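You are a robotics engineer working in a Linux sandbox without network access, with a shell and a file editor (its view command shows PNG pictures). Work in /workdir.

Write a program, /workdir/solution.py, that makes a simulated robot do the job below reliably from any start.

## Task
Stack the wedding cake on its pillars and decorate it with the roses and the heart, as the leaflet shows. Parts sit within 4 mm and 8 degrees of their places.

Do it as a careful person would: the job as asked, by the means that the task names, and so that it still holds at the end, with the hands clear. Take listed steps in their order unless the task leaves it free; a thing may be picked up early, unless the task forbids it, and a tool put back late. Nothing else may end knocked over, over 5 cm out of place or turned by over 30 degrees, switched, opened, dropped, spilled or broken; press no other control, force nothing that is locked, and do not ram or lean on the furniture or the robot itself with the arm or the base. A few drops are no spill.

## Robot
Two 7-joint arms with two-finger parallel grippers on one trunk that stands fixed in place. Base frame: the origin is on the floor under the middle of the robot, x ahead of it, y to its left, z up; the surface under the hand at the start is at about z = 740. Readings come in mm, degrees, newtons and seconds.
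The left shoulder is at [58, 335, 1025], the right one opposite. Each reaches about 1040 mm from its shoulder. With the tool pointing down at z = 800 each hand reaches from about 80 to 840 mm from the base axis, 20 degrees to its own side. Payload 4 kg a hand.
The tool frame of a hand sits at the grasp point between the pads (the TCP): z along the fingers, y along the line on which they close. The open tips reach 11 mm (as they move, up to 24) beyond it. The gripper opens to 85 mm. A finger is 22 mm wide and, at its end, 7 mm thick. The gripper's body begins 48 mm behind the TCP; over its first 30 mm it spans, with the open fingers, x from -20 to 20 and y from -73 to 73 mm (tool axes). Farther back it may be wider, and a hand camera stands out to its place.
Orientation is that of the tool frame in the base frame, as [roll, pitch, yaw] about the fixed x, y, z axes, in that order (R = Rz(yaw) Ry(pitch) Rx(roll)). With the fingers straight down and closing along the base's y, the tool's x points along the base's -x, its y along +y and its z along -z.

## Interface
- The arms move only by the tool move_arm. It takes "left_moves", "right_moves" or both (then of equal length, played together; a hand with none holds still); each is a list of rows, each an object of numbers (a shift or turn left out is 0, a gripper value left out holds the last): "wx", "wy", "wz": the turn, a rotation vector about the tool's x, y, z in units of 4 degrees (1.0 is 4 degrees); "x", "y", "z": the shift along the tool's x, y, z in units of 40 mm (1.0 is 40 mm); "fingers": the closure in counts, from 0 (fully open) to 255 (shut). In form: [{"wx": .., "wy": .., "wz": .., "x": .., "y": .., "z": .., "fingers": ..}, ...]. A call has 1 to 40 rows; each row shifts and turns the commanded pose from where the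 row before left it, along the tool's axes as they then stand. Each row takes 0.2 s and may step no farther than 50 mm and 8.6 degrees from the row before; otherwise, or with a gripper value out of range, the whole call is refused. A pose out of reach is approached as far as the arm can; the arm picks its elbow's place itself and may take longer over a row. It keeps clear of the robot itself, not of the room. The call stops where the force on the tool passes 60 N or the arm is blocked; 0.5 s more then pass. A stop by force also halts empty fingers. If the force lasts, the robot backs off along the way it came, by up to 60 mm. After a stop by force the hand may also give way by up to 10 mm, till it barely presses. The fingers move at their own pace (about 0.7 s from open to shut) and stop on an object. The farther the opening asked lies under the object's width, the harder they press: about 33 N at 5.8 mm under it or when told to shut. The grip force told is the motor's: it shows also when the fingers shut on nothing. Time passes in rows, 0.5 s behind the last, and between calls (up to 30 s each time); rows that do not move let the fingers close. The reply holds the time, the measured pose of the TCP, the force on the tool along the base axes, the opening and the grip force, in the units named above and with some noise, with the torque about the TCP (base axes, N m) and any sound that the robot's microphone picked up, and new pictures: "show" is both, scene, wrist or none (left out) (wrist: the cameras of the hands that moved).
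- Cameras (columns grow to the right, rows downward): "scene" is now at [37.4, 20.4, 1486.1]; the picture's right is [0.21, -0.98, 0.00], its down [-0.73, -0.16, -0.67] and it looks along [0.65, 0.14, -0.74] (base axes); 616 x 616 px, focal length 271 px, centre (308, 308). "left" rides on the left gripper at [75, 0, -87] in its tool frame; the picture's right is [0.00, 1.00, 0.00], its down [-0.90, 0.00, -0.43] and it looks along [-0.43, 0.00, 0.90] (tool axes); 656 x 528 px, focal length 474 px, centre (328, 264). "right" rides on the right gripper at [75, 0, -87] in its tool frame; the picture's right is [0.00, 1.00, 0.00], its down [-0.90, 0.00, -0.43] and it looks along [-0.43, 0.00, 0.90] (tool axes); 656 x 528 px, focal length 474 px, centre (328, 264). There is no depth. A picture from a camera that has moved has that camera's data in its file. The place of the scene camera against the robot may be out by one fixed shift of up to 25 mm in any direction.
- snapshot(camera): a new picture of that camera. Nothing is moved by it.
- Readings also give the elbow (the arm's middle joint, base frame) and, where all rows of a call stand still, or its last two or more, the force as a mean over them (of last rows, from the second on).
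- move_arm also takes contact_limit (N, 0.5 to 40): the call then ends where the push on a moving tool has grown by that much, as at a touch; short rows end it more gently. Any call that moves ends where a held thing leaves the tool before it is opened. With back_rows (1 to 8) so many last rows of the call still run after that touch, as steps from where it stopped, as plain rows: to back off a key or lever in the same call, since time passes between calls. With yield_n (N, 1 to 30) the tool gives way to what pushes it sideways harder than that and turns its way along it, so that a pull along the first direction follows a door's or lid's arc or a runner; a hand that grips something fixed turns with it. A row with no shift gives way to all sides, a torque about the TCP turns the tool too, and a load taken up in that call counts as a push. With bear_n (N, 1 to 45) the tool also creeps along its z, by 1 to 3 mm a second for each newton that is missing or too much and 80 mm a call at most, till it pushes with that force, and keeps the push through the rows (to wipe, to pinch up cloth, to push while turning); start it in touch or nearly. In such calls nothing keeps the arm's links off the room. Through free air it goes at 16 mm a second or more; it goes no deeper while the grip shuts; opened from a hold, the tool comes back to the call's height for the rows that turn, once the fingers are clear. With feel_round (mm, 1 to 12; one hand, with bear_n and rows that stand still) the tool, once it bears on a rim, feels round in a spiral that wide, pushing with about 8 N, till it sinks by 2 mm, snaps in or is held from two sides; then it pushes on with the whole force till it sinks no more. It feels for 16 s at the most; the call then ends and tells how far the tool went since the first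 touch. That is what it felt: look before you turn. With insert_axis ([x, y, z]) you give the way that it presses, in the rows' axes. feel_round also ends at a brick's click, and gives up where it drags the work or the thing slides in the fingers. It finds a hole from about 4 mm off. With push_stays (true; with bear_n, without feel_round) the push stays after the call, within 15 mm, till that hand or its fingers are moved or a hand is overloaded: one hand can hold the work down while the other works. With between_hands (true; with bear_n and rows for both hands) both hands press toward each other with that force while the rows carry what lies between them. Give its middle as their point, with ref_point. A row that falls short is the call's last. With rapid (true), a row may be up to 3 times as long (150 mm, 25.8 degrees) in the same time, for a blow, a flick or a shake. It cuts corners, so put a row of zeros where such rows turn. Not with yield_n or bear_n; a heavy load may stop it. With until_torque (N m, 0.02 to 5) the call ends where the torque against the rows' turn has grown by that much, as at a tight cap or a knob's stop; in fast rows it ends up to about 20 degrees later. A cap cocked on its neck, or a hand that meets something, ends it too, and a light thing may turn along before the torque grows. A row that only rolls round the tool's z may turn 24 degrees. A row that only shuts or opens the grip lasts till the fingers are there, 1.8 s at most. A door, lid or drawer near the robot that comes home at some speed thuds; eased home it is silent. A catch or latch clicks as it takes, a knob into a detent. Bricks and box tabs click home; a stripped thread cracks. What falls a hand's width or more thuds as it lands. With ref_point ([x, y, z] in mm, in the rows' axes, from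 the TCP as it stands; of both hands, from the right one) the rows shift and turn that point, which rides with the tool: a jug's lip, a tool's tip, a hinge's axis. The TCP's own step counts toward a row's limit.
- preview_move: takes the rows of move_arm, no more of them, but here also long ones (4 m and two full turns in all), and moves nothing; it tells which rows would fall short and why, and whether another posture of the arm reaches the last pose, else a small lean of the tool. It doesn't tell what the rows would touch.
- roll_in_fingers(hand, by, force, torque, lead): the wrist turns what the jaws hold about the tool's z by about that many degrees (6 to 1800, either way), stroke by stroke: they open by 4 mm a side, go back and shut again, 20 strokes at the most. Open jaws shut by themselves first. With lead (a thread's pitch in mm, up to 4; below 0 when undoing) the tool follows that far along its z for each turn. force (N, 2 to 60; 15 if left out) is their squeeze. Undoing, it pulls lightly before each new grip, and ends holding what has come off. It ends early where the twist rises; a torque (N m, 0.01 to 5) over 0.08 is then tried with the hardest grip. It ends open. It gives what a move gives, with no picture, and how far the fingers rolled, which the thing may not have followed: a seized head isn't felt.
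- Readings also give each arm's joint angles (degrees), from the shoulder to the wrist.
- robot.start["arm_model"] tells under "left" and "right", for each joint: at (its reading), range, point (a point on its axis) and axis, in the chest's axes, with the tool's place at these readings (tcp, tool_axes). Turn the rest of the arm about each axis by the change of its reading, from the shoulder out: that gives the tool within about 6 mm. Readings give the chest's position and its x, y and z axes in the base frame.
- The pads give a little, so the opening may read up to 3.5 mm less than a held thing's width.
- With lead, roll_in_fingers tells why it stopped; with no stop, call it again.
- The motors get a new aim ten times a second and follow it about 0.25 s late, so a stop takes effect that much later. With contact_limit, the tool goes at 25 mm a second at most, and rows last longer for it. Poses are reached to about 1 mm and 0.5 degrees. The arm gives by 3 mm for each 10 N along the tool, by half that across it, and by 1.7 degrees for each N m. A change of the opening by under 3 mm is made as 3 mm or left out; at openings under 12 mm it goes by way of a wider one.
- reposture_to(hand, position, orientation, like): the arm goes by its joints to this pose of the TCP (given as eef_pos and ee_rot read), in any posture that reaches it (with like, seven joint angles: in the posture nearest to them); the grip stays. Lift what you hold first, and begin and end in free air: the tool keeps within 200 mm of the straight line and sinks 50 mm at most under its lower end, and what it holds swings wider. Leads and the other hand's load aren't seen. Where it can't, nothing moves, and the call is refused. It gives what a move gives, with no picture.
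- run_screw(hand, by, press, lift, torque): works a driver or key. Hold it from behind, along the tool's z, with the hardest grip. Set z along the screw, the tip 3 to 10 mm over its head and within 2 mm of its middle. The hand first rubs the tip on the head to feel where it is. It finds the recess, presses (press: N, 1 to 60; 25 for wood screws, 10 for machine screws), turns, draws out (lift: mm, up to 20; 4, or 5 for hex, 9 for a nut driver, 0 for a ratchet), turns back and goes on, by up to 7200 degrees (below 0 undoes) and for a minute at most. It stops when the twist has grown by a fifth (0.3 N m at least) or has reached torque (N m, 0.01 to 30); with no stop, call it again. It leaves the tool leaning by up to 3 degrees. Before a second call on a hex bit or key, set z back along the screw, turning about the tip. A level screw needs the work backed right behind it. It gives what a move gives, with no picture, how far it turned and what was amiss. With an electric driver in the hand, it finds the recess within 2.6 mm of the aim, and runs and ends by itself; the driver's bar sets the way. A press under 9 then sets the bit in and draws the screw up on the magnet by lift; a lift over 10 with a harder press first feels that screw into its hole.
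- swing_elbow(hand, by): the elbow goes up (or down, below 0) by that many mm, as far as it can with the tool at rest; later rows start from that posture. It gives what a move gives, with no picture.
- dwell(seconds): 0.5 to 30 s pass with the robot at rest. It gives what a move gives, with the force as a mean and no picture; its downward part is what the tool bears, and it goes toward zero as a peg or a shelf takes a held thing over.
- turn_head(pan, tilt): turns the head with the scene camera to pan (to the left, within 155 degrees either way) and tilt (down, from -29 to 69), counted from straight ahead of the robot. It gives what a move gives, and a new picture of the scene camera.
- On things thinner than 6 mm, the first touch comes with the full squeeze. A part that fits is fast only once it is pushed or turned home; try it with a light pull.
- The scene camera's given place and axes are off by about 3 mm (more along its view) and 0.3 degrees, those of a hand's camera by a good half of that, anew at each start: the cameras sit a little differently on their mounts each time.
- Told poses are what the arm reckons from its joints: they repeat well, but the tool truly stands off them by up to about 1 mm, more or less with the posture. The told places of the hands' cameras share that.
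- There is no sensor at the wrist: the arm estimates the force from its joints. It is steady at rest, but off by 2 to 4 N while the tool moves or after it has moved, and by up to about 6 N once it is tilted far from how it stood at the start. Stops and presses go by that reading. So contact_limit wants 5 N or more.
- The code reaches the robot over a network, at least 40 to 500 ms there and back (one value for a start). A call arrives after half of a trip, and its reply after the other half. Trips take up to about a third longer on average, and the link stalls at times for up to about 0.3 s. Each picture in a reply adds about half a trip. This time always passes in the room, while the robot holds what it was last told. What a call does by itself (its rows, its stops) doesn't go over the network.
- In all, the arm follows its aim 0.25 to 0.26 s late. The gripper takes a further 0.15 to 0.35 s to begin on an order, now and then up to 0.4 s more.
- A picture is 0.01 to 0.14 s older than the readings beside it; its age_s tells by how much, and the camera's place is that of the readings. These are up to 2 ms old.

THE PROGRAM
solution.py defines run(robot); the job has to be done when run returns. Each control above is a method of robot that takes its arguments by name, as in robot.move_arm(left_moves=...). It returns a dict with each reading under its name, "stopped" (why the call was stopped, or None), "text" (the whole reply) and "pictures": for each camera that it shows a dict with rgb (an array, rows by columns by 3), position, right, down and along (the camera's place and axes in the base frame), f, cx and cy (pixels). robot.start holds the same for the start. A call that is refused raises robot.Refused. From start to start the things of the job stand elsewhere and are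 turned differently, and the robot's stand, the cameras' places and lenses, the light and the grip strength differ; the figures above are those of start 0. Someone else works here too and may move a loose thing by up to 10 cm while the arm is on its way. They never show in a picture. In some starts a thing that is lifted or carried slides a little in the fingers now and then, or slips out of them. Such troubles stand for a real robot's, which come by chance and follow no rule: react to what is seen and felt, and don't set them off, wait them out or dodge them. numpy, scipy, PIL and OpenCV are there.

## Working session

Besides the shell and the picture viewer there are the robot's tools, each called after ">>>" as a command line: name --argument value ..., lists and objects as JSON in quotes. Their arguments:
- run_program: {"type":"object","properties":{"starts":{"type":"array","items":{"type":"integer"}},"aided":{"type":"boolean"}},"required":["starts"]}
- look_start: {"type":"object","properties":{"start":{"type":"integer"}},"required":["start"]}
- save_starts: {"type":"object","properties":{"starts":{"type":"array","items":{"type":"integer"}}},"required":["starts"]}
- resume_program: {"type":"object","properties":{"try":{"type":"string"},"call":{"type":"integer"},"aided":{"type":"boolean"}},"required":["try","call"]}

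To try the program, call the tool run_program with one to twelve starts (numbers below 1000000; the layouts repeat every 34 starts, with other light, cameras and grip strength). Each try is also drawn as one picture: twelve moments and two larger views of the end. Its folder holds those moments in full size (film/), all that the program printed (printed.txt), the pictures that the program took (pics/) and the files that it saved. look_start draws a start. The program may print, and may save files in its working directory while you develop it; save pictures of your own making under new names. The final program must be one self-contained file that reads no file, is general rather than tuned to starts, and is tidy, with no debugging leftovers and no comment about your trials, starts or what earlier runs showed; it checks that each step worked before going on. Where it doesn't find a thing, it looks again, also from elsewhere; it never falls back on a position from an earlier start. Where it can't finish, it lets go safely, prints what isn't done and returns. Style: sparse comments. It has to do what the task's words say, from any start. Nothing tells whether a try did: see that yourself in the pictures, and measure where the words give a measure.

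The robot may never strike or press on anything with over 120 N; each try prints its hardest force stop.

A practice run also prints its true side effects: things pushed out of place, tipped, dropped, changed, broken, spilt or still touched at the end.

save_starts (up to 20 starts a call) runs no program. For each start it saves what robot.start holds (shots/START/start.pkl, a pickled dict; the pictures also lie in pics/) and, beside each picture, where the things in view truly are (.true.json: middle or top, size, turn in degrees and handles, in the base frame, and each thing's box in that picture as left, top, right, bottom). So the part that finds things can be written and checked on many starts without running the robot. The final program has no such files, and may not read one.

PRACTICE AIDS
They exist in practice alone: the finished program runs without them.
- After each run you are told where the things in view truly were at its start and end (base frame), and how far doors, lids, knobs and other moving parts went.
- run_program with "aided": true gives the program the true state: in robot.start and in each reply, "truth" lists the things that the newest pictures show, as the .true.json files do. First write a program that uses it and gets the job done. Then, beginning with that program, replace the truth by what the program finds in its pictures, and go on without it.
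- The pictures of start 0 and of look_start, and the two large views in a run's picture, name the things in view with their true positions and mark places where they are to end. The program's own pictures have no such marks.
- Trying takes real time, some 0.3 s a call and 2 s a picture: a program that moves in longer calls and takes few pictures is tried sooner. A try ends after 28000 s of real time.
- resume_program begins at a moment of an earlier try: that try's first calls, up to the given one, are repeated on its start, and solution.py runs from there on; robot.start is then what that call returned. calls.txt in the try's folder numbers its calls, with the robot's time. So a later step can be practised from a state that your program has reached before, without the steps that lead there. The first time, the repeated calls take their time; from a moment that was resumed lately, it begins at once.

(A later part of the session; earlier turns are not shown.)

```bash
cd /workdir/dev; wc -l src/*.py; cat build.sh; cat src/a_model.py
```

```text
  314 src/a_model.py
  394 src/b_vision.py
  151 src/c_moving.py
  619 src/d_job.py
  155 src/z_dev.py
 1633 total
#!/bin/bash
# build.sh [dev]
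cd /workdir/dev/src
cat [a-y]_*.py > ../vm.py
if [ "$1" = dev ]; then cat ../vm.py z_dev.py > /workdir/solution.py; else cp ../vm.py /workdir/solution.py; fi
python3 -m pyflakes ../vm.py 2>/dev/null; python3 -c "import ast;ast.parse(open('/workdir/solution.py').read())"; wc -l ../vm.py
"""Builds the wedding cake in the leaflet's order. Lengths are in mm, angles in degrees."""
from contextlib import suppress
from dataclasses import dataclass
from functools import cached_property, lru_cache
from itertools import combinations, islice, product

import cv2
import numpy as np
from scipy.optimize import differential_evolution, least_squares
from scipy.spatial.transform import Rotation

UP = np.array([0.0, 0.0, 1.0])
DOWN = np.diag([-1.0, 1.0, -1.0])
SHOULDER = {"left": np.array([58.0, 335.0, 1025.0]), "right": np.array([58.0, -335.0, 1025.0])}
ARM_LENGTH = 712.0
HAND_LENGTH = 309.5
OPEN = 85.3
TABLE = 740.0
CAMERA_AT = np.array([75.0, 0.0, -87.4])
CAMERA_AXES = np.array([[0.0, -0.9027, -0.4303], [1.0, 0.0, 0.0], [0.0, -0.4303, 0.9027]])


class Trouble(Exception):
    """A step did not work."""


# Geometry

def turn(axis, degrees):
    return Rotation.from_euler(axis, degrees, degrees=True).as_matrix()


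def wrap(degrees, period=360.0):
    return (degrees + period / 2) % period - period / 2


def bearing(vector):
    return np.degrees(np.arctan2(vector[1], vector[0]))


def ahead(heading):
    return turn("z", heading)[:, 0]


def leaning(heading, lean):
    """Fingers down and leaning toward the heading, with the camera on the rear side."""
    return turn("z", heading) @ turn("y", -lean) @ DOWN


class Pose:
    def __init__(self, p, R=np.eye(3)):
        self.p, self.R = np.array(p, float), R

    def __matmul__(self, other):
        return Pose(self.at(other.p), self.R @ other.R)

    def at(self, points):
        return self.p + np.asarray(points, float) @ self.R.T

    def inverse(self):
        return Pose(-self.R.T @ self.p, self.R.T)

    def moved(self, shift):
        return Pose(self.p + shift, self.R)

    def turn_to(self, other):
        return Rotation.from_matrix(self.R.T @ other.R).as_rotvec(degrees=True)

    def toward(self, other, share):
        part = Rotation.from_rotvec(self.turn_to(other) * share, degrees=True).as_matrix()
        return Pose(self.p + (other.p - self.p) * share, self.R @ part)

    def distance(self, other):
        return np.linalg.norm(other.p - self.p)

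    def near(self, other):
        return self.distance(other) < 5 and abs(wrap(self.yaw - other.yaw)) < 6

    @property
    def yaw(self):
        return bearing(self.R[:, 0])

    @property
    def tilt(self):
        return np.degrees(np.arccos(min(1.0, self.R[2, 2])))


def upright(p, yaw):
    return Pose(p, turn("z", yaw))


def ring(radius, z, count):
    angles = np.arange(count) * 2 * np.pi / count
    return np.c_[radius * np.cos(angles), radius * np.sin(angles), np.full(count, z)]


def grid(*axes):
    return np.stack(np.meshgrid(*axes), -1).reshape(-1, len(axes))


def line(start, goal, step):
    """Poses from start to goal, both included."""
    count = max(start.distance(goal) / step, np.linalg.norm(start.turn_to(goal)) / 7, 1)
    return [start.toward(goal, share) for share in np.linspace(0, 1, int(np.ceil(count)) + 1)]


# The hand

def fingertip(opening):
    """How far the tips stand beyond the TCP."""
    return np.sqrt(57.5 ** 2 - (37 - (OPEN - opening) / 2) ** 2) - 33


@lru_cache(maxsize=None)
def hand_points(opening):
    def box(x, y, z, step):
        return grid(*(np.linspace(lo, hi, int(np.ceil((hi - lo) / step)) + 1) for lo, hi in (x, y, z)))

    pad, tip = opening / 2, fingertip(opening)
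    finger = np.vstack([box((-11, 11), (pad, pad + 8), (tip - 8, tip), 6),
                        box((-11, 11), (pad, pad + 12), (tip - 22, tip - 14), 8),
                        box((-12, 12), (pad, pad + 17), (tip - 36, tip - 29), 9),
                        box((-14, 14), (pad + 12, pad + 31), (tip - 57, tip - 45), 10),
                        box((-20, 20), (pad + 2, pad + 13), (tip - 50, tip - 39), 11),
                        box((-20, 20), (25, 45), (-66, -56), 11),
                        box((-12, 12), (50, 68), (-92, -60), 12)])
    wrist = [ring(46, z, 14) for z in range(-300, -110, 20)]
    return np.vstack([finger, finger * [1, -1, 1], *wrist,
                      box((-37, 37), (-43, 43), (-100, -70), 16),
                      box((48, 91), (-16, 16), (-106, -72), 12),
                      box((-60, 60), (-45, 45), (-150, -120), 18)])


def distances(points, columns):
    """How far each point is from the nearest of the upright columns, given as rows of x, y, radius and top."""
    side = np.hypot(points[:, :1] - columns[:, 0], points[:, 1:2] - columns[:, 1]) - columns[:, 2]
    over = points[:, 2:] - columns[:, 3]
    return np.where((side > 0) & (over > 0), np.hypot(side, over), np.maximum(side, over)).min(1)


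def clearance(points, columns):
    return distances(points, columns).min()


def spare_reach(pose, hand="left"):
    return ARM_LENGTH - np.linalg.norm(pose.at([0, 0, -HAND_LENGTH]) - SHOULDER[hand])


def cramped(pose):
    """Whether the left arm would be folded up or have its upper arm upright, where it slips into awkward postures."""
    wrist = pose.at([0, 0, -HAND_LENGTH]) - SHOULDER["left"]
    return np.linalg.norm(wrist) < 330 or np.linalg.norm(wrist - 420 * UP) < 365


def facing(point):
    return bearing(point - SHOULDER["left"])


def winding(pose):
    """How far the left hand is turned to the left of its arm. The wrist allows from about 0 to 320."""
    return wrap(pose.yaw - facing(pose.p) + 25) + 155


# The kit

def flanks(*profile):
    """Strokes along both sides of a turned shape, given as (radius, height), seen from its -x side."""
    return [np.linspace([0, side * r1, z1], [0, side * r2, z2], 4)
            for (r1, z1), (r2, z2) in zip(profile, profile[1:]) for side in (1, -1)]


def rims(*circles):
    """Strokes along the near side of these circles, or the far side where the radius is negative."""
    angles = np.radians(np.linspace(10, 60, 4))
    return [np.c_[-r * np.cos(angles), side * r * np.sin(angles), np.full(4, z)]
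            for r, z in circles for side in (1, -1)]


def pillar_outline(spike, stem, collar, top):
    return np.array(flanks((1.3, -spike), (stem, 4.5 - spike), (stem, -spike / 2), (stem, -6))
                    + flanks((collar, 0.3), (collar, 3.3)) + flanks((3, top + 1), (3, top + 5), (1.3, top + 8.5))
                    + rims((1.3, -spike), (collar, 0.3), (collar, 3.3), (collar, top - 2.7), (collar, top + 0.2)))


def heart_outline():
    t = np.radians([np.linspace(start, start + 15, 4) for start in (25, 45, 105, 125)])
    height = 35.8 + 1.28 * (13 * np.cos(t) - 5 * np.cos(2 * t) - 2 * np.cos(3 * t) - np.cos(4 * t))
    half = np.stack([np.where(t < 1.5, 0, -2.5), 20.7 * np.sin(t) ** 3, height], -1)
    return np.array([*half, *half * [1, -1, 1], *flanks((0.6, -23), (2.3, -20.5), (2.3, -11), (2.3, -4)),
                     *flanks((6.7, 0.9), (6.7, 3.6)), *rims((0.6, -23), (6.7, 0.9))])


@dataclass(eq=False)
class Kind:
    """A part with a spike. Its origin lies where it meets the surface it stands in."""
    name: str
    radius: float
    foot: float
    height: float
    spike: float
    hole: float
    width: float
    opening: float
    grips: tuple
    outline: np.ndarray

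    def tool(self, lean, past, level):
        """The tool's pose on the part for a grip: a lean and the place of the pads' front corner."""
        return Pose([past, 0, level], leaning(0, lean)) @ Pose([11, 0, -fingertip(self.width)])

    def points(self):
        head = ring(self.radius, self.height - 8, 8) * [0.12 if self is HEART else 1, 1, 1]
        return np.vstack([-self.spike * UP, ring(self.hole, 6 - self.spike, 4), ring(self.foot, 0, 8), head, self.height * UP])

    @cached_property
    def whole_outline(self):
        """The outline with what does not show in the fingers: a rose's spike or a pillar's shaft."""
        spike = flanks((1, -24), (2.3, -20), (2.3, -12), (2.3, -4))
        shaft = flanks(*((self.width / 2, z) for z in np.linspace(8, self.height - 16, 3)))
        return np.array([*self.outline, *(spike if self in ROSES else shaft if self in PILLARS else [])])

    @property
    def middle(self):
        return self.grips[1][2]

    @property
    def lying_height(self):
        return 4 if self is HEART else self.radius


LARGE_ROSE = Kind("large rose", 17.5, 11, 26, 24, 3.0, 34, 48, ((15, 8.5, 10), (25, 9.5, 13.5)),
                  np.array(rims((11, 2.4), (-16, 22.4))))
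ROSE = Kind("rose", 13.5, 8.4, 22, 24, 3.0, 26.5, 40, ((15, 8.5, 10), (25, 9, 13)),
            np.array(rims((8.4, 2), (-12.4, 19))))
LONG_PILLAR = Kind("long pillar", 10, 10, 73, 32, 5.3, 14.6, 32, ((35, 11, 31), (28, 9, 26), (43, 11, 37)),
                   pillar_outline(32, 4.6, 10, 65))
SHORT_PILLAR = Kind("short pillar", 8.5, 8.5, 53, 24, 4.5, 12, 28, ((35, 8, 18), (26, 5.5, 13.5), (43, 8, 22)),
                    pillar_outline(24, 3.7, 8.2, 45))
HEART = Kind("heart", 20, 6.7, 52, 23, 3.0, 41, 56, ((35, 14, 39), (45, 14, 43)), heart_outline())
ROSES, PILLARS = (LARGE_ROSE, ROSE), (LONG_PILLAR, SHORT_PILLAR)


@dataclass(eq=False)
class Site:
    """A hole for one kind of part."""
    kind: Kind
    u: float
    v: float
    filled: bool = False


@dataclass
class Mark:
    """Something on a stand that shows as a blob in a picture."""
    look: str
    point: np.ndarray
    size: float
    site: Site = None


class Stand:
    """A tier or the rack. Its place is the middle of its foot, and level the height it should rest at."""

    def __init__(self, name, height, radius, sites, bulk, beads=0):
        self.name, self.height, self.radius, self.sites = name, height, radius, sites
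        self.bulk, self.beads = bulk, beads
        self.place, self.level = None, TABLE

    def hole(self, site):
        return self.place.at([site.u, site.v, self.height])

    def top(self):
        return self.place.at([0, 0, self.height])

    def seat(self):
        """The place of a tier on this one's pillars."""
        return self.place @ Pose([0, 0, self.height + self.sites[-1].kind.height - 8])

    def marks(self):
        marks = [Mark("gold", point, 1.6) for point in ring(self.radius + 0.6, self.height - 7, self.beads)]
        for site in self.sites:
            kind, point = site.kind, np.array([site.u, site.v, self.height])
            if not site.filled:
                marks.append(Mark("dark", point - 0.5 * UP, kind.hole, site))
            elif kind in ROSES:
                marks.append(Mark("red", point + 0.55 * kind.height * UP, kind.radius, site))
        return marks

    def columns(self, body=True, without=None):
        local = list(self.bulk) if body else []
        for site in self.sites:
            if site.filled and site is not without:
                top = self.height + site.kind.height
                spread = [(v, 4.5) for v in range(-16, 17, 4)] if site.kind is HEART else [(0, site.kind.radius)]
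                local += [(site.u, site.v + v, radius, top) for v, radius in spread]
        return [(*self.place.at([u, v, 0])[:2], radius, self.place.p[2] + top) for u, v, radius, top in local]


def square(kind, half):
    return [Site(kind, u, v) for u in (half, -half) for v in (half, -half)]


def make_stands():
    cross = [Site(ROSE, u, v) for u, v in ((70, 0), (0, 70), (0, -70), (-70, 0))]
    rows = [Site(kind, u, v, True) for kind, u in ((ROSE, -78), (SHORT_PILLAR, 26), (LONG_PILLAR, 78))
            for v in (75, 25, -25, -75)]
    return (Stand("rack", 42, 100, [Site(LARGE_ROSE, -26, 50, True), Site(HEART, -26, -50, True), *rows],
                  [(42 * u, 41 * v, 30, 42) for u, v in product(range(-2, 3), repeat=2)]),
            Stand("bottom tier", 82, 90, [Site(LARGE_ROSE, 0, 0), *cross, *square(LONG_PILLAR, 36)],
                  [(0, 0, 112, 12), (0, 0, 92, 82)], beads=8),
            Stand("middle tier", 66, 55, square(SHORT_PILLAR, 21), [(0, 0, 72, 14), (0, 0, 57, 66)], beads=8),
            Stand("small tier", 59, 27, [Site(HEART, 0, 0)], [(0, 0, 41, 14), (0, 0, 29, 59)], beads=4))
```

```bash
cd /workdir/dev; cat src/b_vision.py
```

```text
# Seeing

def log_colour(picture):
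    return np.log(cv2.GaussianBlur(picture["rgb"].astype(np.float32), (0, 0), 0.7) + 4)


def colour_cast(picture):
    """Most of a picture taken from above shows the grey table."""
    usable = (picture["rgb"].max(2) < 250) & (picture["rgb"].min(2) > 50)
    colour = log_colour(picture)[usable]
    return np.median(colour - colour[:, 1:2], axis=0)


def blobs(mask, least, most):
    count, labels, stats, _ = cv2.connectedComponentsWithStats(mask.astype(np.uint8))
    found = []
    for label in range(1, count):
        x, y, w, h, area = stats[label]
        if least <= area <= most and x > 0 and y > 0 and x + w < mask.shape[1] and y + h < mask.shape[0]:
            rows, cols = np.nonzero(labels[y:y + h, x:x + w] == label)
            found.append(np.c_[cols + x, rows + y].astype(float))
    return found


def best_trial(cost, bounds, trials):
    """Improves on the trials, which are rows, and returns the best one and its cost."""
    best = differential_evolution(lambda q: cost(q.T), bounds, strategy="rand1bin", maxiter=40, tol=1e-3,
                                  mutation=(0.4, 0.8), recombination=0.95, seed=0, polish=False, init=trials,
                                  updating="deferred", vectorized=True)
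    return best.x, best.fun


class View:
    """A picture of the left hand's camera. Mount is the camera's true pose in the tool frame."""

    def __init__(self, picture, mount, cast):
        axes = np.stack([picture["right"], picture["down"], picture["along"]], 1)
        R = Rotation.from_matrix(axes @ CAMERA_AXES.T).as_matrix()
        self.tool = Pose(picture["position"] - R @ CAMERA_AT, R)
        self.eye = self.tool @ mount
        self.f, self.centre = picture["f"], np.array([picture["cx"], picture["cy"]]) - 0.5
        colour = log_colour(picture) - cast
        self.light = colour.mean(2)
        self.yellow = colour[..., 1] - colour[..., 2]
        self.red = colour[..., 0] - colour[..., 1] - self.yellow

    def project(self, points):
        local = (points - self.eye.p) @ self.eye.R
        return local[..., :2] / local[..., 2:] * self.f + self.centre

    def on_plane(self, pixels, z):
        rays = np.insert((np.atleast_2d(pixels) - self.centre) / self.f, 2, 1, axis=1) @ self.eye.R.T
        return self.eye.p + rays * (z - self.eye.p[2]) / np.minimum(rays[:, 2:], -1e-3)

    def scale(self, point):
        """Millimetres to a pixel at that point."""
        return (point - self.eye.p) @ self.eye.R[:, 2] / self.f

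    def sample(self, channel, points):
        pixels = self.project(points).astype(np.float32).reshape(-1, points.shape[-2], 2)
        return cv2.remap(channel, pixels, None, cv2.INTER_LINEAR).reshape(points.shape[:-1] + channel.shape[2:])

    def slopes(self, blur, plain_roses=False):
        """How brightness and colour change to the right and downward."""
        channels = np.dstack([self.light, self.yellow + self.red])
        if plain_roses:
            channels[self.bloom] = 3.8, 0.8
        smooth = cv2.GaussianBlur(channels, (0, 0), blur)
        return np.dstack([cv2.Sobel(smooth, -1, 1, 0), cv2.Sobel(smooth, -1, 0, 1)]) * blur / 3

    def on_edges(self, slopes, trials):
        """How well the strokes of each trial lie on edges in the picture, from 0 to 1."""
        along = np.gradient(self.project(trials), axis=2)
        along /= np.linalg.norm(along, axis=3, keepdims=True)
        change = self.sample(slopes, trials.reshape(len(trials), -1, 3)).reshape(*trials.shape[:3], 4)
        edges = np.linalg.norm((change[..., :2] * along[..., 1:] - change[..., 2:] * along[..., :1]).mean(2), axis=2)
        return (edges / (edges + 0.08)).mean(1)

    @cached_property
    def rosy(self):
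        return cv2.morphologyEx(np.uint8(self.red > 0.24), cv2.MORPH_CLOSE, np.ones((3, 3), np.uint8))

    @cached_property
    def bloom(self):
        """Where petals or the green beneath them show."""
        return (self.rosy > 0) | (self.red + self.yellow < -0.08)

    @cached_property
    def blobs(self):
        around = cv2.morphologyEx(self.light, cv2.MORPH_CLOSE, np.ones((55, 55), np.uint8))
        golden = cv2.morphologyEx(self.yellow, cv2.MORPH_TOPHAT, np.ones((33, 33), np.uint8))
        return {"dark": blobs((self.light < around - 0.53) & (self.red < 0.2), 6, 2500),
                "gold": blobs((golden > 0.21) & (self.light > np.log(38)), 3, 900),
                "red": blobs(self.rosy, 80, 40000)}

    def spots(self, look, size, z):
        """Pixels and places, at height z, of the blobs that have this look and radius."""
        found = []
        for blob in self.blobs[look]:
            pixel = blob.mean(0)
            point = self.on_plane(pixel, z)[0]
            if look == "dark":
                narrow, wide = 2 * np.sqrt(np.abs(np.linalg.eigvalsh(np.cov(self.on_plane(blob, z)[:, :2].T))))
                fits = abs(wide - size - 0.3) < 0.85 and narrow > 0.72 * wide
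            else:
                slant = np.cos(np.arctan(np.linalg.norm(pixel - self.centre) / self.f))
                share = np.sqrt(len(blob) / np.pi * slant) * self.scale(point) / size
                fits = 0.5 < share < 1.7 if look == "gold" else 0.8 < share < 1.15
            if fits:
                found.append((pixel, point))
        return found


@dataclass
class Match:
    view: View
    mark: Mark
    pixel: np.ndarray
    point: np.ndarray

    def misfit(self, place):
        point = place.at(self.mark.point)
        doubt = {"dark": 0.3, "gold": 0.45, "red": 1.5}[self.mark.look]
        return (self.view.project(point) - self.pixel) * self.view.scale(point) / doubt


def agreeing(matches, place):
    """The matches that agree with this place, one for each mark in each view, and their score."""
    points = place.at([match.mark.point for match in matches])
    eyes = np.array([match.view.eye.p for match in matches])
    rays = np.array([match.point for match in matches]) - eyes
    gaps = np.linalg.norm(np.cross(points - eyes, rays), axis=1) / np.linalg.norm(rays, axis=1)
    best = {}
    for k in np.nonzero(gaps < 4)[0]:
        match, key = matches[k], (id(matches[k].view), id(matches[k].mark))
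        if match.mark.look == "gold" and ahead(bearing(points[k] - place.p)) @ rays[k] > -0.2 * np.linalg.norm(rays[k]):
            continue
        if gaps[k] < best.get(key, (4 if match.mark.look == "red" else 2.6,))[0]:
            best[key] = (gaps[k], match)
    return [match for _, match in best.values()], sum(1 - gap / 10 for gap, _ in best.values())


def has_ribbon(view, stand, place):
    toward = bearing(view.eye.p - place.p)
    points = np.array([place.p + ahead(toward + a) * stand.radius + z * UP
                       for z in (19, 23, 27) for a in range(-60, 61, 20)])
    return (view.sample(view.red, points).reshape(3, -1).max(0) > 0.12).sum() >= 3


def ribbon_shift(view, stand, place):
    """How much higher than expected the top of the tier's ribbon shows."""
    heights, toward = np.arange(10, 45, 0.25), bearing(view.eye.p - place.p)
    points = np.array([place.p + ahead(toward + a) * stand.radius + heights[:, None] * UP for a in range(-20, 21, 5)])
    red = np.median(view.sample(view.red, points), axis=0)
    return heights[red > max(0.12, red.max() / 2)].max(initial=0) - 29.2


def pairings(views, stand, guess):
    """Every blob with every mark of the stand that it may be."""
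    level = stand.level if guess is None else guess.p[2]
    matches, spots = [], {}
    for view, mark in product(views, stand.marks()):
        key = (id(view), mark.look, mark.size, mark.point[2])
        if key not in spots:
            spots[key] = view.spots(mark.look, mark.size, level + mark.point[2])
        matches += [Match(view, mark, pixel, point) for pixel, point in spots[key]
                    if guess is None or np.linalg.norm((point - guess.p)[:2]) < 2 * stand.radius + 130]
    return matches


def in_place(view, stand):
    """Whether the view, which may be a grazing one, shows the stand where it is thought to be."""
    matches = pairings([view], stand, stand.place)
    count = len(agreeing(matches, stand.place)[0]) if matches else 0
    return count + (stand.beads > 0 and has_ribbon(view, stand, stand.place)) >= 2


def identify(views, stand, guess, others=()):
    """The stand's place and the matches that show it. Of places that fit alike, the one nearest the guess is taken."""
    level = stand.level if guess is None else guess.p[2]
    matches = pairings(views, stand, guess)
    old_yaw = 0 if guess is None else guess.yaw
    places = [(old_yaw, match, match) for match in matches]
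    for a, b in combinations(matches, 2):
        wanted, seen = (b.mark.point - a.mark.point)[:2], (b.point - a.point)[:2]
        if np.hypot(*wanted) > 15 and abs(np.hypot(*wanted) - np.hypot(*seen)) < 3:
            places.append((bearing(seen) - bearing(wanted), a, b))
    best = (0, None, [])
    for yaw, a, b in places:
        place = upright((a.point + b.point - turn("z", yaw) @ (a.mark.point + b.mark.point)) / 2, yaw)
        place.p[2] = level
        if any(np.linalg.norm((place.p - other.place.p)[:2]) < other.radius + stand.radius for other in others):
            continue
        found, score = agreeing(matches, place)
        swung = abs(wrap(yaw - old_yaw))
        score -= swung / 150
        if guess is None or np.linalg.norm((place.p - guess.p)[:2]) > 12 or swung > 12:
            enough = len(found) >= 4 or (len(stand.sites) == 1 and any(match.mark.site for match in found))
            if not enough or (stand.beads and len(found) < 6 and not has_ribbon(views[0], stand, place)):
                continue
            score -= 0.9
        if score > best[0]:
            best = (score, place, found)
    return best[1:]


def refine(matches, place, level, slack, firm):
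    """The place that fits the matches best. Slack says how far height and tilt may be off;
    a firm place is given up only as far as the matches demand."""
    def changed(q):
        return Pose(place.p + q[:3], Rotation.from_rotvec(q[3:], degrees=True).as_matrix() @ place.R)

    def misfits(q):
        expected = [*(q[:2] / (1.5 if firm else 20)), (place.p[2] + q[2] - level) / slack,
                    *(q[3:5] / (0.3 * slack)), q[5] / (1.2 if firm else 5)]
        return np.concatenate([*(match.misfit(changed(q)) for match in matches), expected])

    result = changed(least_squares(misfits, np.zeros(6), loss="soft_l1", f_scale=1.5).x)
    return result if slack > 2 else upright(result.p, result.yaw)


def fit_mount(view):
    """The camera's pose on the hand, from the edges of the open fingers, and the misfit in pixels."""
    def find(edge, span):
        pixels = view.project(view.tool.at(edge))
        inside = view.project(view.tool.at([5, 1.05 * edge[0, 1], 0]))
        normal = (pixels[-1] - pixels[0])[::-1] * [1, -1]
        normal *= np.sign(normal @ (pixels[7] - inside)) / np.linalg.norm(normal)
        steps = np.arange(-span, span, 0.25)
        across = (pixels[:, None] + steps[:, None] * normal).astype(np.float32)
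        profile = np.median(cv2.remap(np.exp(view.light), across, None, cv2.INTER_LINEAR), axis=0)
        slope = np.gradient(profile).clip(1e-3)
        weights = slope ** 2 * (np.abs(steps - steps[np.argmax(slope / profile)]) < 2.5)
        return edge[7], pixels[7] + normal * np.average(steps, weights=weights), normal

    def misfits(at):
        view.eye = view.tool @ Pose(at, CAMERA_AXES)
        return np.array([(view.project(view.tool.at(point)) - pixel) @ normal for point, pixel, normal in found])

    edges = [np.linspace(start, end, 15) * [1, side * OPEN / 2, 1] for side in (1, -1)
             for start, end in (((-11, 1, -20), (-11, 1, 2)), ((-6, 1, 10.8), (7, 1, 10.8)))]
    at = CAMERA_AT
    for span in (28, 8):
        found = [find(edge, span) for edge in edges]
        at = least_squares(misfits, at, loss="soft_l1", f_scale=0.5).x
        misfit = np.abs(misfits(at)).max()
    return Pose(at, CAMERA_AXES), misfit


def fit_outline(view, strokes, guess, pivot, drop, rise, pitch, roll=0):
    """The pose at which the strokes lie best on edges in the picture, and how well, from 0 to 1.
    It may lie lower or higher than the guess, and pitched or rolled about the height of the pivot."""
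    def cost(trials, slopes):
        R = Rotation.from_euler("xy", trials[:, 3:], degrees=True).as_matrix()
        points = guess.at((strokes - pivot * UP) @ R.transpose(0, 2, 1)[:, None] + pivot * UP + trials[:, None, None, :3])
        return np.abs(trials) @ [0.006, 0.006, 0.002, 0.002, 0.002] - view.on_edges(slopes, points)

    depth, coarse = min(pitch, 4), 2 if roll else 1
    soft, sharp = view.slopes(1.6), view.slopes(0.8)
    trials = grid(np.linspace(-depth, depth, 5), [0], np.arange(-drop, rise, 0.4 * coarse),
                  np.arange(-roll, roll + 1, 2), np.arange(-pitch, pitch + 1, coarse))
    costs = np.concatenate([cost(part, soft) for part in np.array_split(trials, len(trials) // 2000 + 1)])
    trials = trials[np.argsort(costs)[:80]]
    trials += np.random.default_rng(0).normal(size=trials.shape) * [0.3, 0.3, 0, 0.3, 0]
    bounds = [(-1.5 * depth, 1.5 * depth), (-2, 2), (-drop, rise), (-roll - 2, roll + 2), (-pitch, pitch)]
    best, least = best_trial(lambda q: cost(q, sharp), bounds, trials)
    x, y, z, rolled, pitched = best * [1, bool(roll), 1, bool(roll), 1]
    return guess @ Pose([x, y, z + pivot], turn("xy", [rolled, pitched])) @ Pose(-pivot * UP), -least


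def fit_hold(view, kind, tool):
    """The tool's pose on the part in its fingers, which may have slid."""
    guess, pivot = view.tool @ tool.inverse(), tool.at([0, 0, 12])[2]
    near, wide = ((3, 3, 0), (10, 6, 0)) if kind in ROSES else ((3, 3, 2), (20, 12, 24, 14 * (kind is HEART)))
    (near, near_score), (wide, wide_score) = (fit_outline(view, kind.outline, guess, pivot, *limits)
                                              for limits in (near, wide))
    part, tip = wide if wide_score > near_score + 0.04 else near, Pose([0, 0, -kind.spike])
    return part.inverse() @ view.tool if (part @ tip).distance(guess @ tip) > 2 else tool


def hole_shows(view, hole, size):
    return any(np.linalg.norm(point - hole) < 2.5 for _, point in view.spots("dark", size, hole[2]))


def standing(view, stand, site):
    """Whether a part is seen to stand in this hole."""
    kind, hole = site.kind, stand.hole(site)
    if hole_shows(view, hole, kind.hole):
        return False
    if kind in ROSES:
        return (view.sample(view.red, hole + ring(0.6 * kind.radius, 0.6 * kind.height, 12)) > 0.24).sum() >= 11
    guess = upright(hole, stand.place.yaw if kind is HEART else bearing(hole - view.eye.p))
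    return fit_outline(view, kind.outline[kind.outline[:, 0, 2] > 0], guess, 0, 2, 5, 2)[1] > 0.45


# A fallen part. A trial is a row of x, y and z of its middle, the heading of its top, and its tilt.

def lying_axes(trials, sight=-UP):
    z = Rotation.from_euler("yz", trials[:, [4, 3]], degrees=True).apply(UP)
    y = np.cross(z, sight)
    y /= np.linalg.norm(y, axis=1, keepdims=True)
    return np.stack([np.cross(y, z), y, z], 1)


def lying(kind, trial):
    """The pose of the part, with its x downward."""
    return Pose(trial[:3], lying_axes(np.array([trial]))[0].T) @ Pose(-kind.middle * UP)


def laid(view, kind, strokes, trials):
    sight = trials[:, :3] - view.eye.p
    axes = lying_axes(trials, -UP if kind is HEART else sight)
    if kind in ROSES:
        axes[:, 0] *= -np.sign((axes[:, 2] * sight).sum(1, keepdims=True))
    return trials[:, None, None, :3] + (strokes - kind.middle * UP) @ axes[:, None]


def roundness(view, kind, trials):
    """How clearly each trial is brighter along its middle than at its flanks, as a pillar is."""
    sides = kind.whole_outline[(kind.whole_outline[..., 0] == 0).all(1)]
    inner, outer = (view.sample(view.light, laid(view, kind, sides * [1, share, 1], trials).reshape(len(trials), -1, 3))
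                    for share in (0.4, 1))
    rise = (inner - outer).reshape(len(trials), -1, 2, 4).min(2)
    return (rise / (np.abs(rise) + 0.04)).mean((1, 2))


def resting(view, pixel, height, columns):
    """The point behind the pixel that is so high over the table or a stand, unless something known hides it."""
    ray = view.on_plane(pixel, TABLE + height + np.arange(300, -3, -2.0)[:, None])
    ray = ray[:np.argmax(distances(ray - height * UP, columns[columns[:, 2] > 25]) < 0.5) + 1]
    if clearance(ray, columns) > 0 and 230 < ray[-1, 0] < 830 and -280 < ray[-1, 1] < 600:
        return ray[-1]


def hints(view, kind, columns):
    """Sets of trials, one at each patch of the part's colour or, for a pillar, at each straight edge."""
    if kind not in PILLARS:
        patches = cv2.morphologyEx(np.uint8(view.yellow > 0.5 if kind is HEART else view.bloom), cv2.MORPH_CLOSE, np.ones((13, 13)))
        depth = cv2.GaussianBlur(cv2.distanceTransform(patches, cv2.DIST_L2, 5), (0, 0), 2)
        for y, x in np.argwhere((depth > 5) & (depth == cv2.dilate(depth, np.ones((25, 25))))):
            if (point := resting(view, np.array([x, y]), kind.lying_height, columns)) is not None:
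                yield point, grid(np.arange(-4, 7, 2), [-2, 0, 2], [0], np.arange(0, 360, 5), [90] if kind is HEART else [40, 66, 88, 150, 178])
    else:
        contrast = (view.light - cv2.medianBlur(np.uint8(view.light * 40), 31) / 40) * 300 + 128
        for ends in cv2.createLineSegmentDetector().detect(np.uint8(contrast.clip(0, 255)))[0].reshape(-1, 2, 2):
            if (point := resting(view, ends.mean(0), kind.lying_height, columns)) is not None:
                edge = np.subtract(*view.on_plane(ends, point[2]))
                if 0.25 < np.linalg.norm(edge) / kind.height < 1:
                    headings = [bearing(edge), bearing(-edge)]
                    yield point, grid(np.arange(-18, 19, 3), np.arange(-7.5, 8, 1.5), [0], headings, [90])


def sightings(view, kind, columns):
    """What looks somewhat like the fallen part, as scores and trials."""
    slopes, found = view.slopes(1.2, plain_roses=True), []
    for point, trials in hints(view, kind, columns):
        trials[:, :3] = point + Rotation.from_euler("z", trials[:, 3:4], degrees=True).apply(trials[:, :3])
        if kind in PILLARS:
            scores = roundness(view, kind, trials)
        else:
            scores = view.on_edges(slopes, laid(view, kind, kind.whole_outline, trials))
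        found.append((scores.max(), trials[scores.argmax()]))
    return found


def distinct(found):
    """The trials of the sightings, best first and one to a place."""
    kept = []
    for _, trial in sorted(found, key=lambda sighting: -sighting[0]):
        if all(np.linalg.norm(trial[:3] - other[:3]) > 20 for other in kept):
            kept.append(trial)
    return kept


def fit_lying(views, kind, trial):
    """How well the views show the part near this trial, and the trial that fits them best."""
    def cost(trials):
        return -np.mean([view.on_edges(changes, laid(view, kind, kind.whole_outline, trials))
                         for view, changes in zip(views, slopes)], axis=0)

    chance = np.random.default_rng(0)
    for blur, span in ((2.5, [8, 8, 8, 15, 25]), (0.8, [2, 2, 2, 4, 6])):
        slopes = [view.slopes(blur, plain_roses=True) for view in views]
        trial, least = best_trial(cost, np.c_[trial - span, trial + span], trial + chance.normal(0, 0.35, (100, 5)) * span)
    bonus = np.mean([roundness(view, kind, trial[None]) for view in views]) / 3 if kind in PILLARS else 0
    return bonus - least, trial


def settled(part, kind, columns):
    """The part moved up or down till it rests on what is beneath it."""
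    points = part.at(kind.points())
    inside = np.linalg.norm(points[:, None, :2] - columns[:, :2], axis=2) < columns[:, 2] - 3
    gaps = points[:, 2:] - columns[:, 3]
    return part.moved(-min(gaps[inside & (gaps > -7)], default=0) * UP)
```

```bash
cd /workdir/dev; cat src/c_moving.py
```

```text
# Moving

POSTURE = [-5, 18, -35, 85, 10, 84, 147]
PLATE = 71.3
LIFTER_SLOPE = 35


def row(a, b):
    values = [*(a.R.T @ (b.p - a.p) / 40), *(a.turn_to(b) / 4)]
    return dict(zip(("x", "y", "z", "wx", "wy", "wz"), map(float, values)))


def rows(path):
    return [row(a, b) for a, b in zip(path, path[1:])]


def closure(opening):
    return int(np.clip(round((OPEN - opening) / OPEN * 255), 0, 255))


def through(stops, step):
    return stops[:1] + [pose for a, b in zip(stops, stops[1:]) for pose in line(a, b, step)[1:]]


def routes(start, goal):
    """Ways from start to goal, shortest first: straight, or raised and drawn back toward the robot."""
    found = []
    for rise, back, late in product((0, 40, 90, 150, 220, 300, 380), (0, 70, 150, 240), (False, True)):
        level = min(start.p[2], goal.p[2]) + rise
        limit = max(max(start.p[0], goal.p[0]) - back, 330)
        first, last = (Pose([min(end.p[0], limit), end.p[1], max(end.p[2], level)], end.R) for end in (start, goal))
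        stops = [start, first, last, goal]
        if late:
            stops[1:3] = Pose([*start.p[:2], first.p[2]], start.R), first, last, Pose([*goal.p[:2], last.p[2]], goal.R)
        stops = stops[:1] + [b for a, b in zip(stops, stops[1:]) if a.distance(b) > 0 or a.R is not b.R]
        found.append((sum(a.distance(b) + 10 for a, b in zip(stops, stops[1:])), stops))
    return [stops for _, stops in sorted(dict(found).items())]


def is_free(stops, points, columns, hand, wanted):
    """Whether the route is in reach and keeps the wanted margin, which may shrink toward its ends."""
    ends = [(end, clearance(end.at(points), columns)) for end in (stops[0], stops[-1])]
    reach = min(12, *(spare_reach(end, hand) for end, _ in ends))
    for pose in through(stops, 14)[1:-1]:
        margin = min(wanted, *(room + 0.15 * pose.distance(end) - 1 for end, room in ends))
        if spare_reach(pose, hand) < reach or clearance(pose.at(points), columns) < margin:
            return False
    return True


class Arms:
    """The robot's controls. Moves return why they were stopped, or None."""

    def __init__(self, robot):
        self.robot, self.state = robot, robot.start

    def pose(self, hand="left"):
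        return Pose(self.state[f"{hand}_eef_pos"], turn("xyz", self.state[f"{hand}_ee_rot"]))

    def width(self, hand="left"):
        return self.state[f"{hand}_grip_width"]

    def send(self, paths, opening, options):
        moves = {f"{hand}_moves": rows(path) + [{}] * 3 for hand, path in paths.items()}
        first = next(iter(moves.values()))
        if opening is not None:
            first[0]["fingers"] = closure(opening)
        for k in range(0, len(first), 40):
            self.state = self.robot.move_arm(**{name: part[k:k + 40] for name, part in moves.items()}, **options)
            if self.state["stopped"]:
                break
        return self.state["stopped"]

    def play(self, paths, opening=None, **options):
        """A light grip may be told as lost while it holds; the move goes on unless the fingers have shut further."""
        for _ in range(8):
            hand, path = next(iter(paths.items()))
            width = self.width(hand)
            stopped = self.send(paths, opening, options)
            if "left the tool" not in (stopped or "") or self.width(hand) < width - 3:
                break
            pose = self.pose(hand)
            nearest = np.argmin([pose.distance(other) + np.linalg.norm(pose.turn_to(other)) for other in path])
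            paths = {hand: [pose, *path[nearest:]]}
        return stopped

    def go(self, goal, step, hand="left", **options):
        return self.play({hand: line(self.pose(hand), goal, step)}, **options)

    def shift(self, by, step, hand="left", **options):
        return self.go(self.pose(hand).moved(by), step, hand, **options)

    def lower(self, goal, step, point=(0, 0, 0), hand="left", **options):
        """Brings a point of the tool over its goal and then straight there. The wrist, which has play, keeps still."""
        pose = self.pose(hand)
        way = goal.at(point) - pose.at(point)
        over = pose.moved([way[0], way[1], np.clip(way[2], -1, 1)])
        return self.play({hand: through([pose, over, pose.moved(way)], step)}, **options)

    def grip(self, opening):
        self.state = self.robot.move_arm(left_moves=[{"fingers": closure(opening)}])

    def wait(self, seconds):
        self.state = self.robot.dwell(seconds=seconds)

    def squeeze(self):
        return np.mean([self.robot.dwell(seconds=0.5)["left_gripper_force"] for _ in range(3)])

    def reposture(self, pose, hand):
        orientation = Rotation.from_matrix(pose.R).as_euler("xyz", degrees=True)
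        self.state = self.robot.reposture_to(hand=hand, position=pose.p.tolist(), orientation=orientation.tolist(),
                                             like=POSTURE)

    def can_follow(self, stops, hand):
        reply = self.robot.preview_move(**{f"{hand}_moves": rows(stops)})
        return f"{hand} hand would fall short" not in reply

    def picture(self):
        return self.robot.snapshot(camera="left")["pictures"]["left"]


class Lifters:
    """Both hands wide open, each with its lower finger as a ramp under the middle tier's plate.
    Across is the direction from the right hand to the left, and gap how far each is drawn back."""

    def __init__(self, centre, across, gap):
        self.centre, self.across, self.gap = centre, across, gap

    def poses(self):
        slope = np.radians(LIFTER_SLOPE)
        level = 1 + 7.5 * np.cos(slope)
        radius = PLATE - (11 - level) / np.tan(slope) + self.gap
        poses = {}
        for hand, side in (("left", 1), ("right", -1)):
            R = turn("z", self.across - 90) @ turn("x", side * (LIFTER_SLOPE - 90)) @ DOWN
            edge = self.centre + side * radius * ahead(self.across) + level * UP
            poses[hand] = Pose(edge - R @ [0, side * OPEN / 2, fingertip(OPEN)], R @ turn("z", 90 + 90 * side))
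        return poses

    def move(self, arms, centre, gap, step, across=None, **options):
        a, b = np.r_[self.centre, self.across, self.gap], np.r_[centre, across or self.across, gap]
        count = int(np.ceil(1.6 * max(np.linalg.norm((b - a) * [1, 1, 1, 4, 1]) / step, 2)))
        shares = (1 - np.cos(np.linspace(0, np.pi, count + 1))) / 2
        poses = [Lifters(q[:3], *q[3:]).poses() for q in a + shares[:, None] * (b - a)]
        stopped = arms.play({hand: [pose[hand] for pose in poses] for hand in SHOULDER}, **options)
        self.centre, self.across, self.gap = b[:3], *b[3:]
        if stopped:
            self.centre = self.centre + arms.pose().p - poses[-1]["left"].p
        return stopped
```

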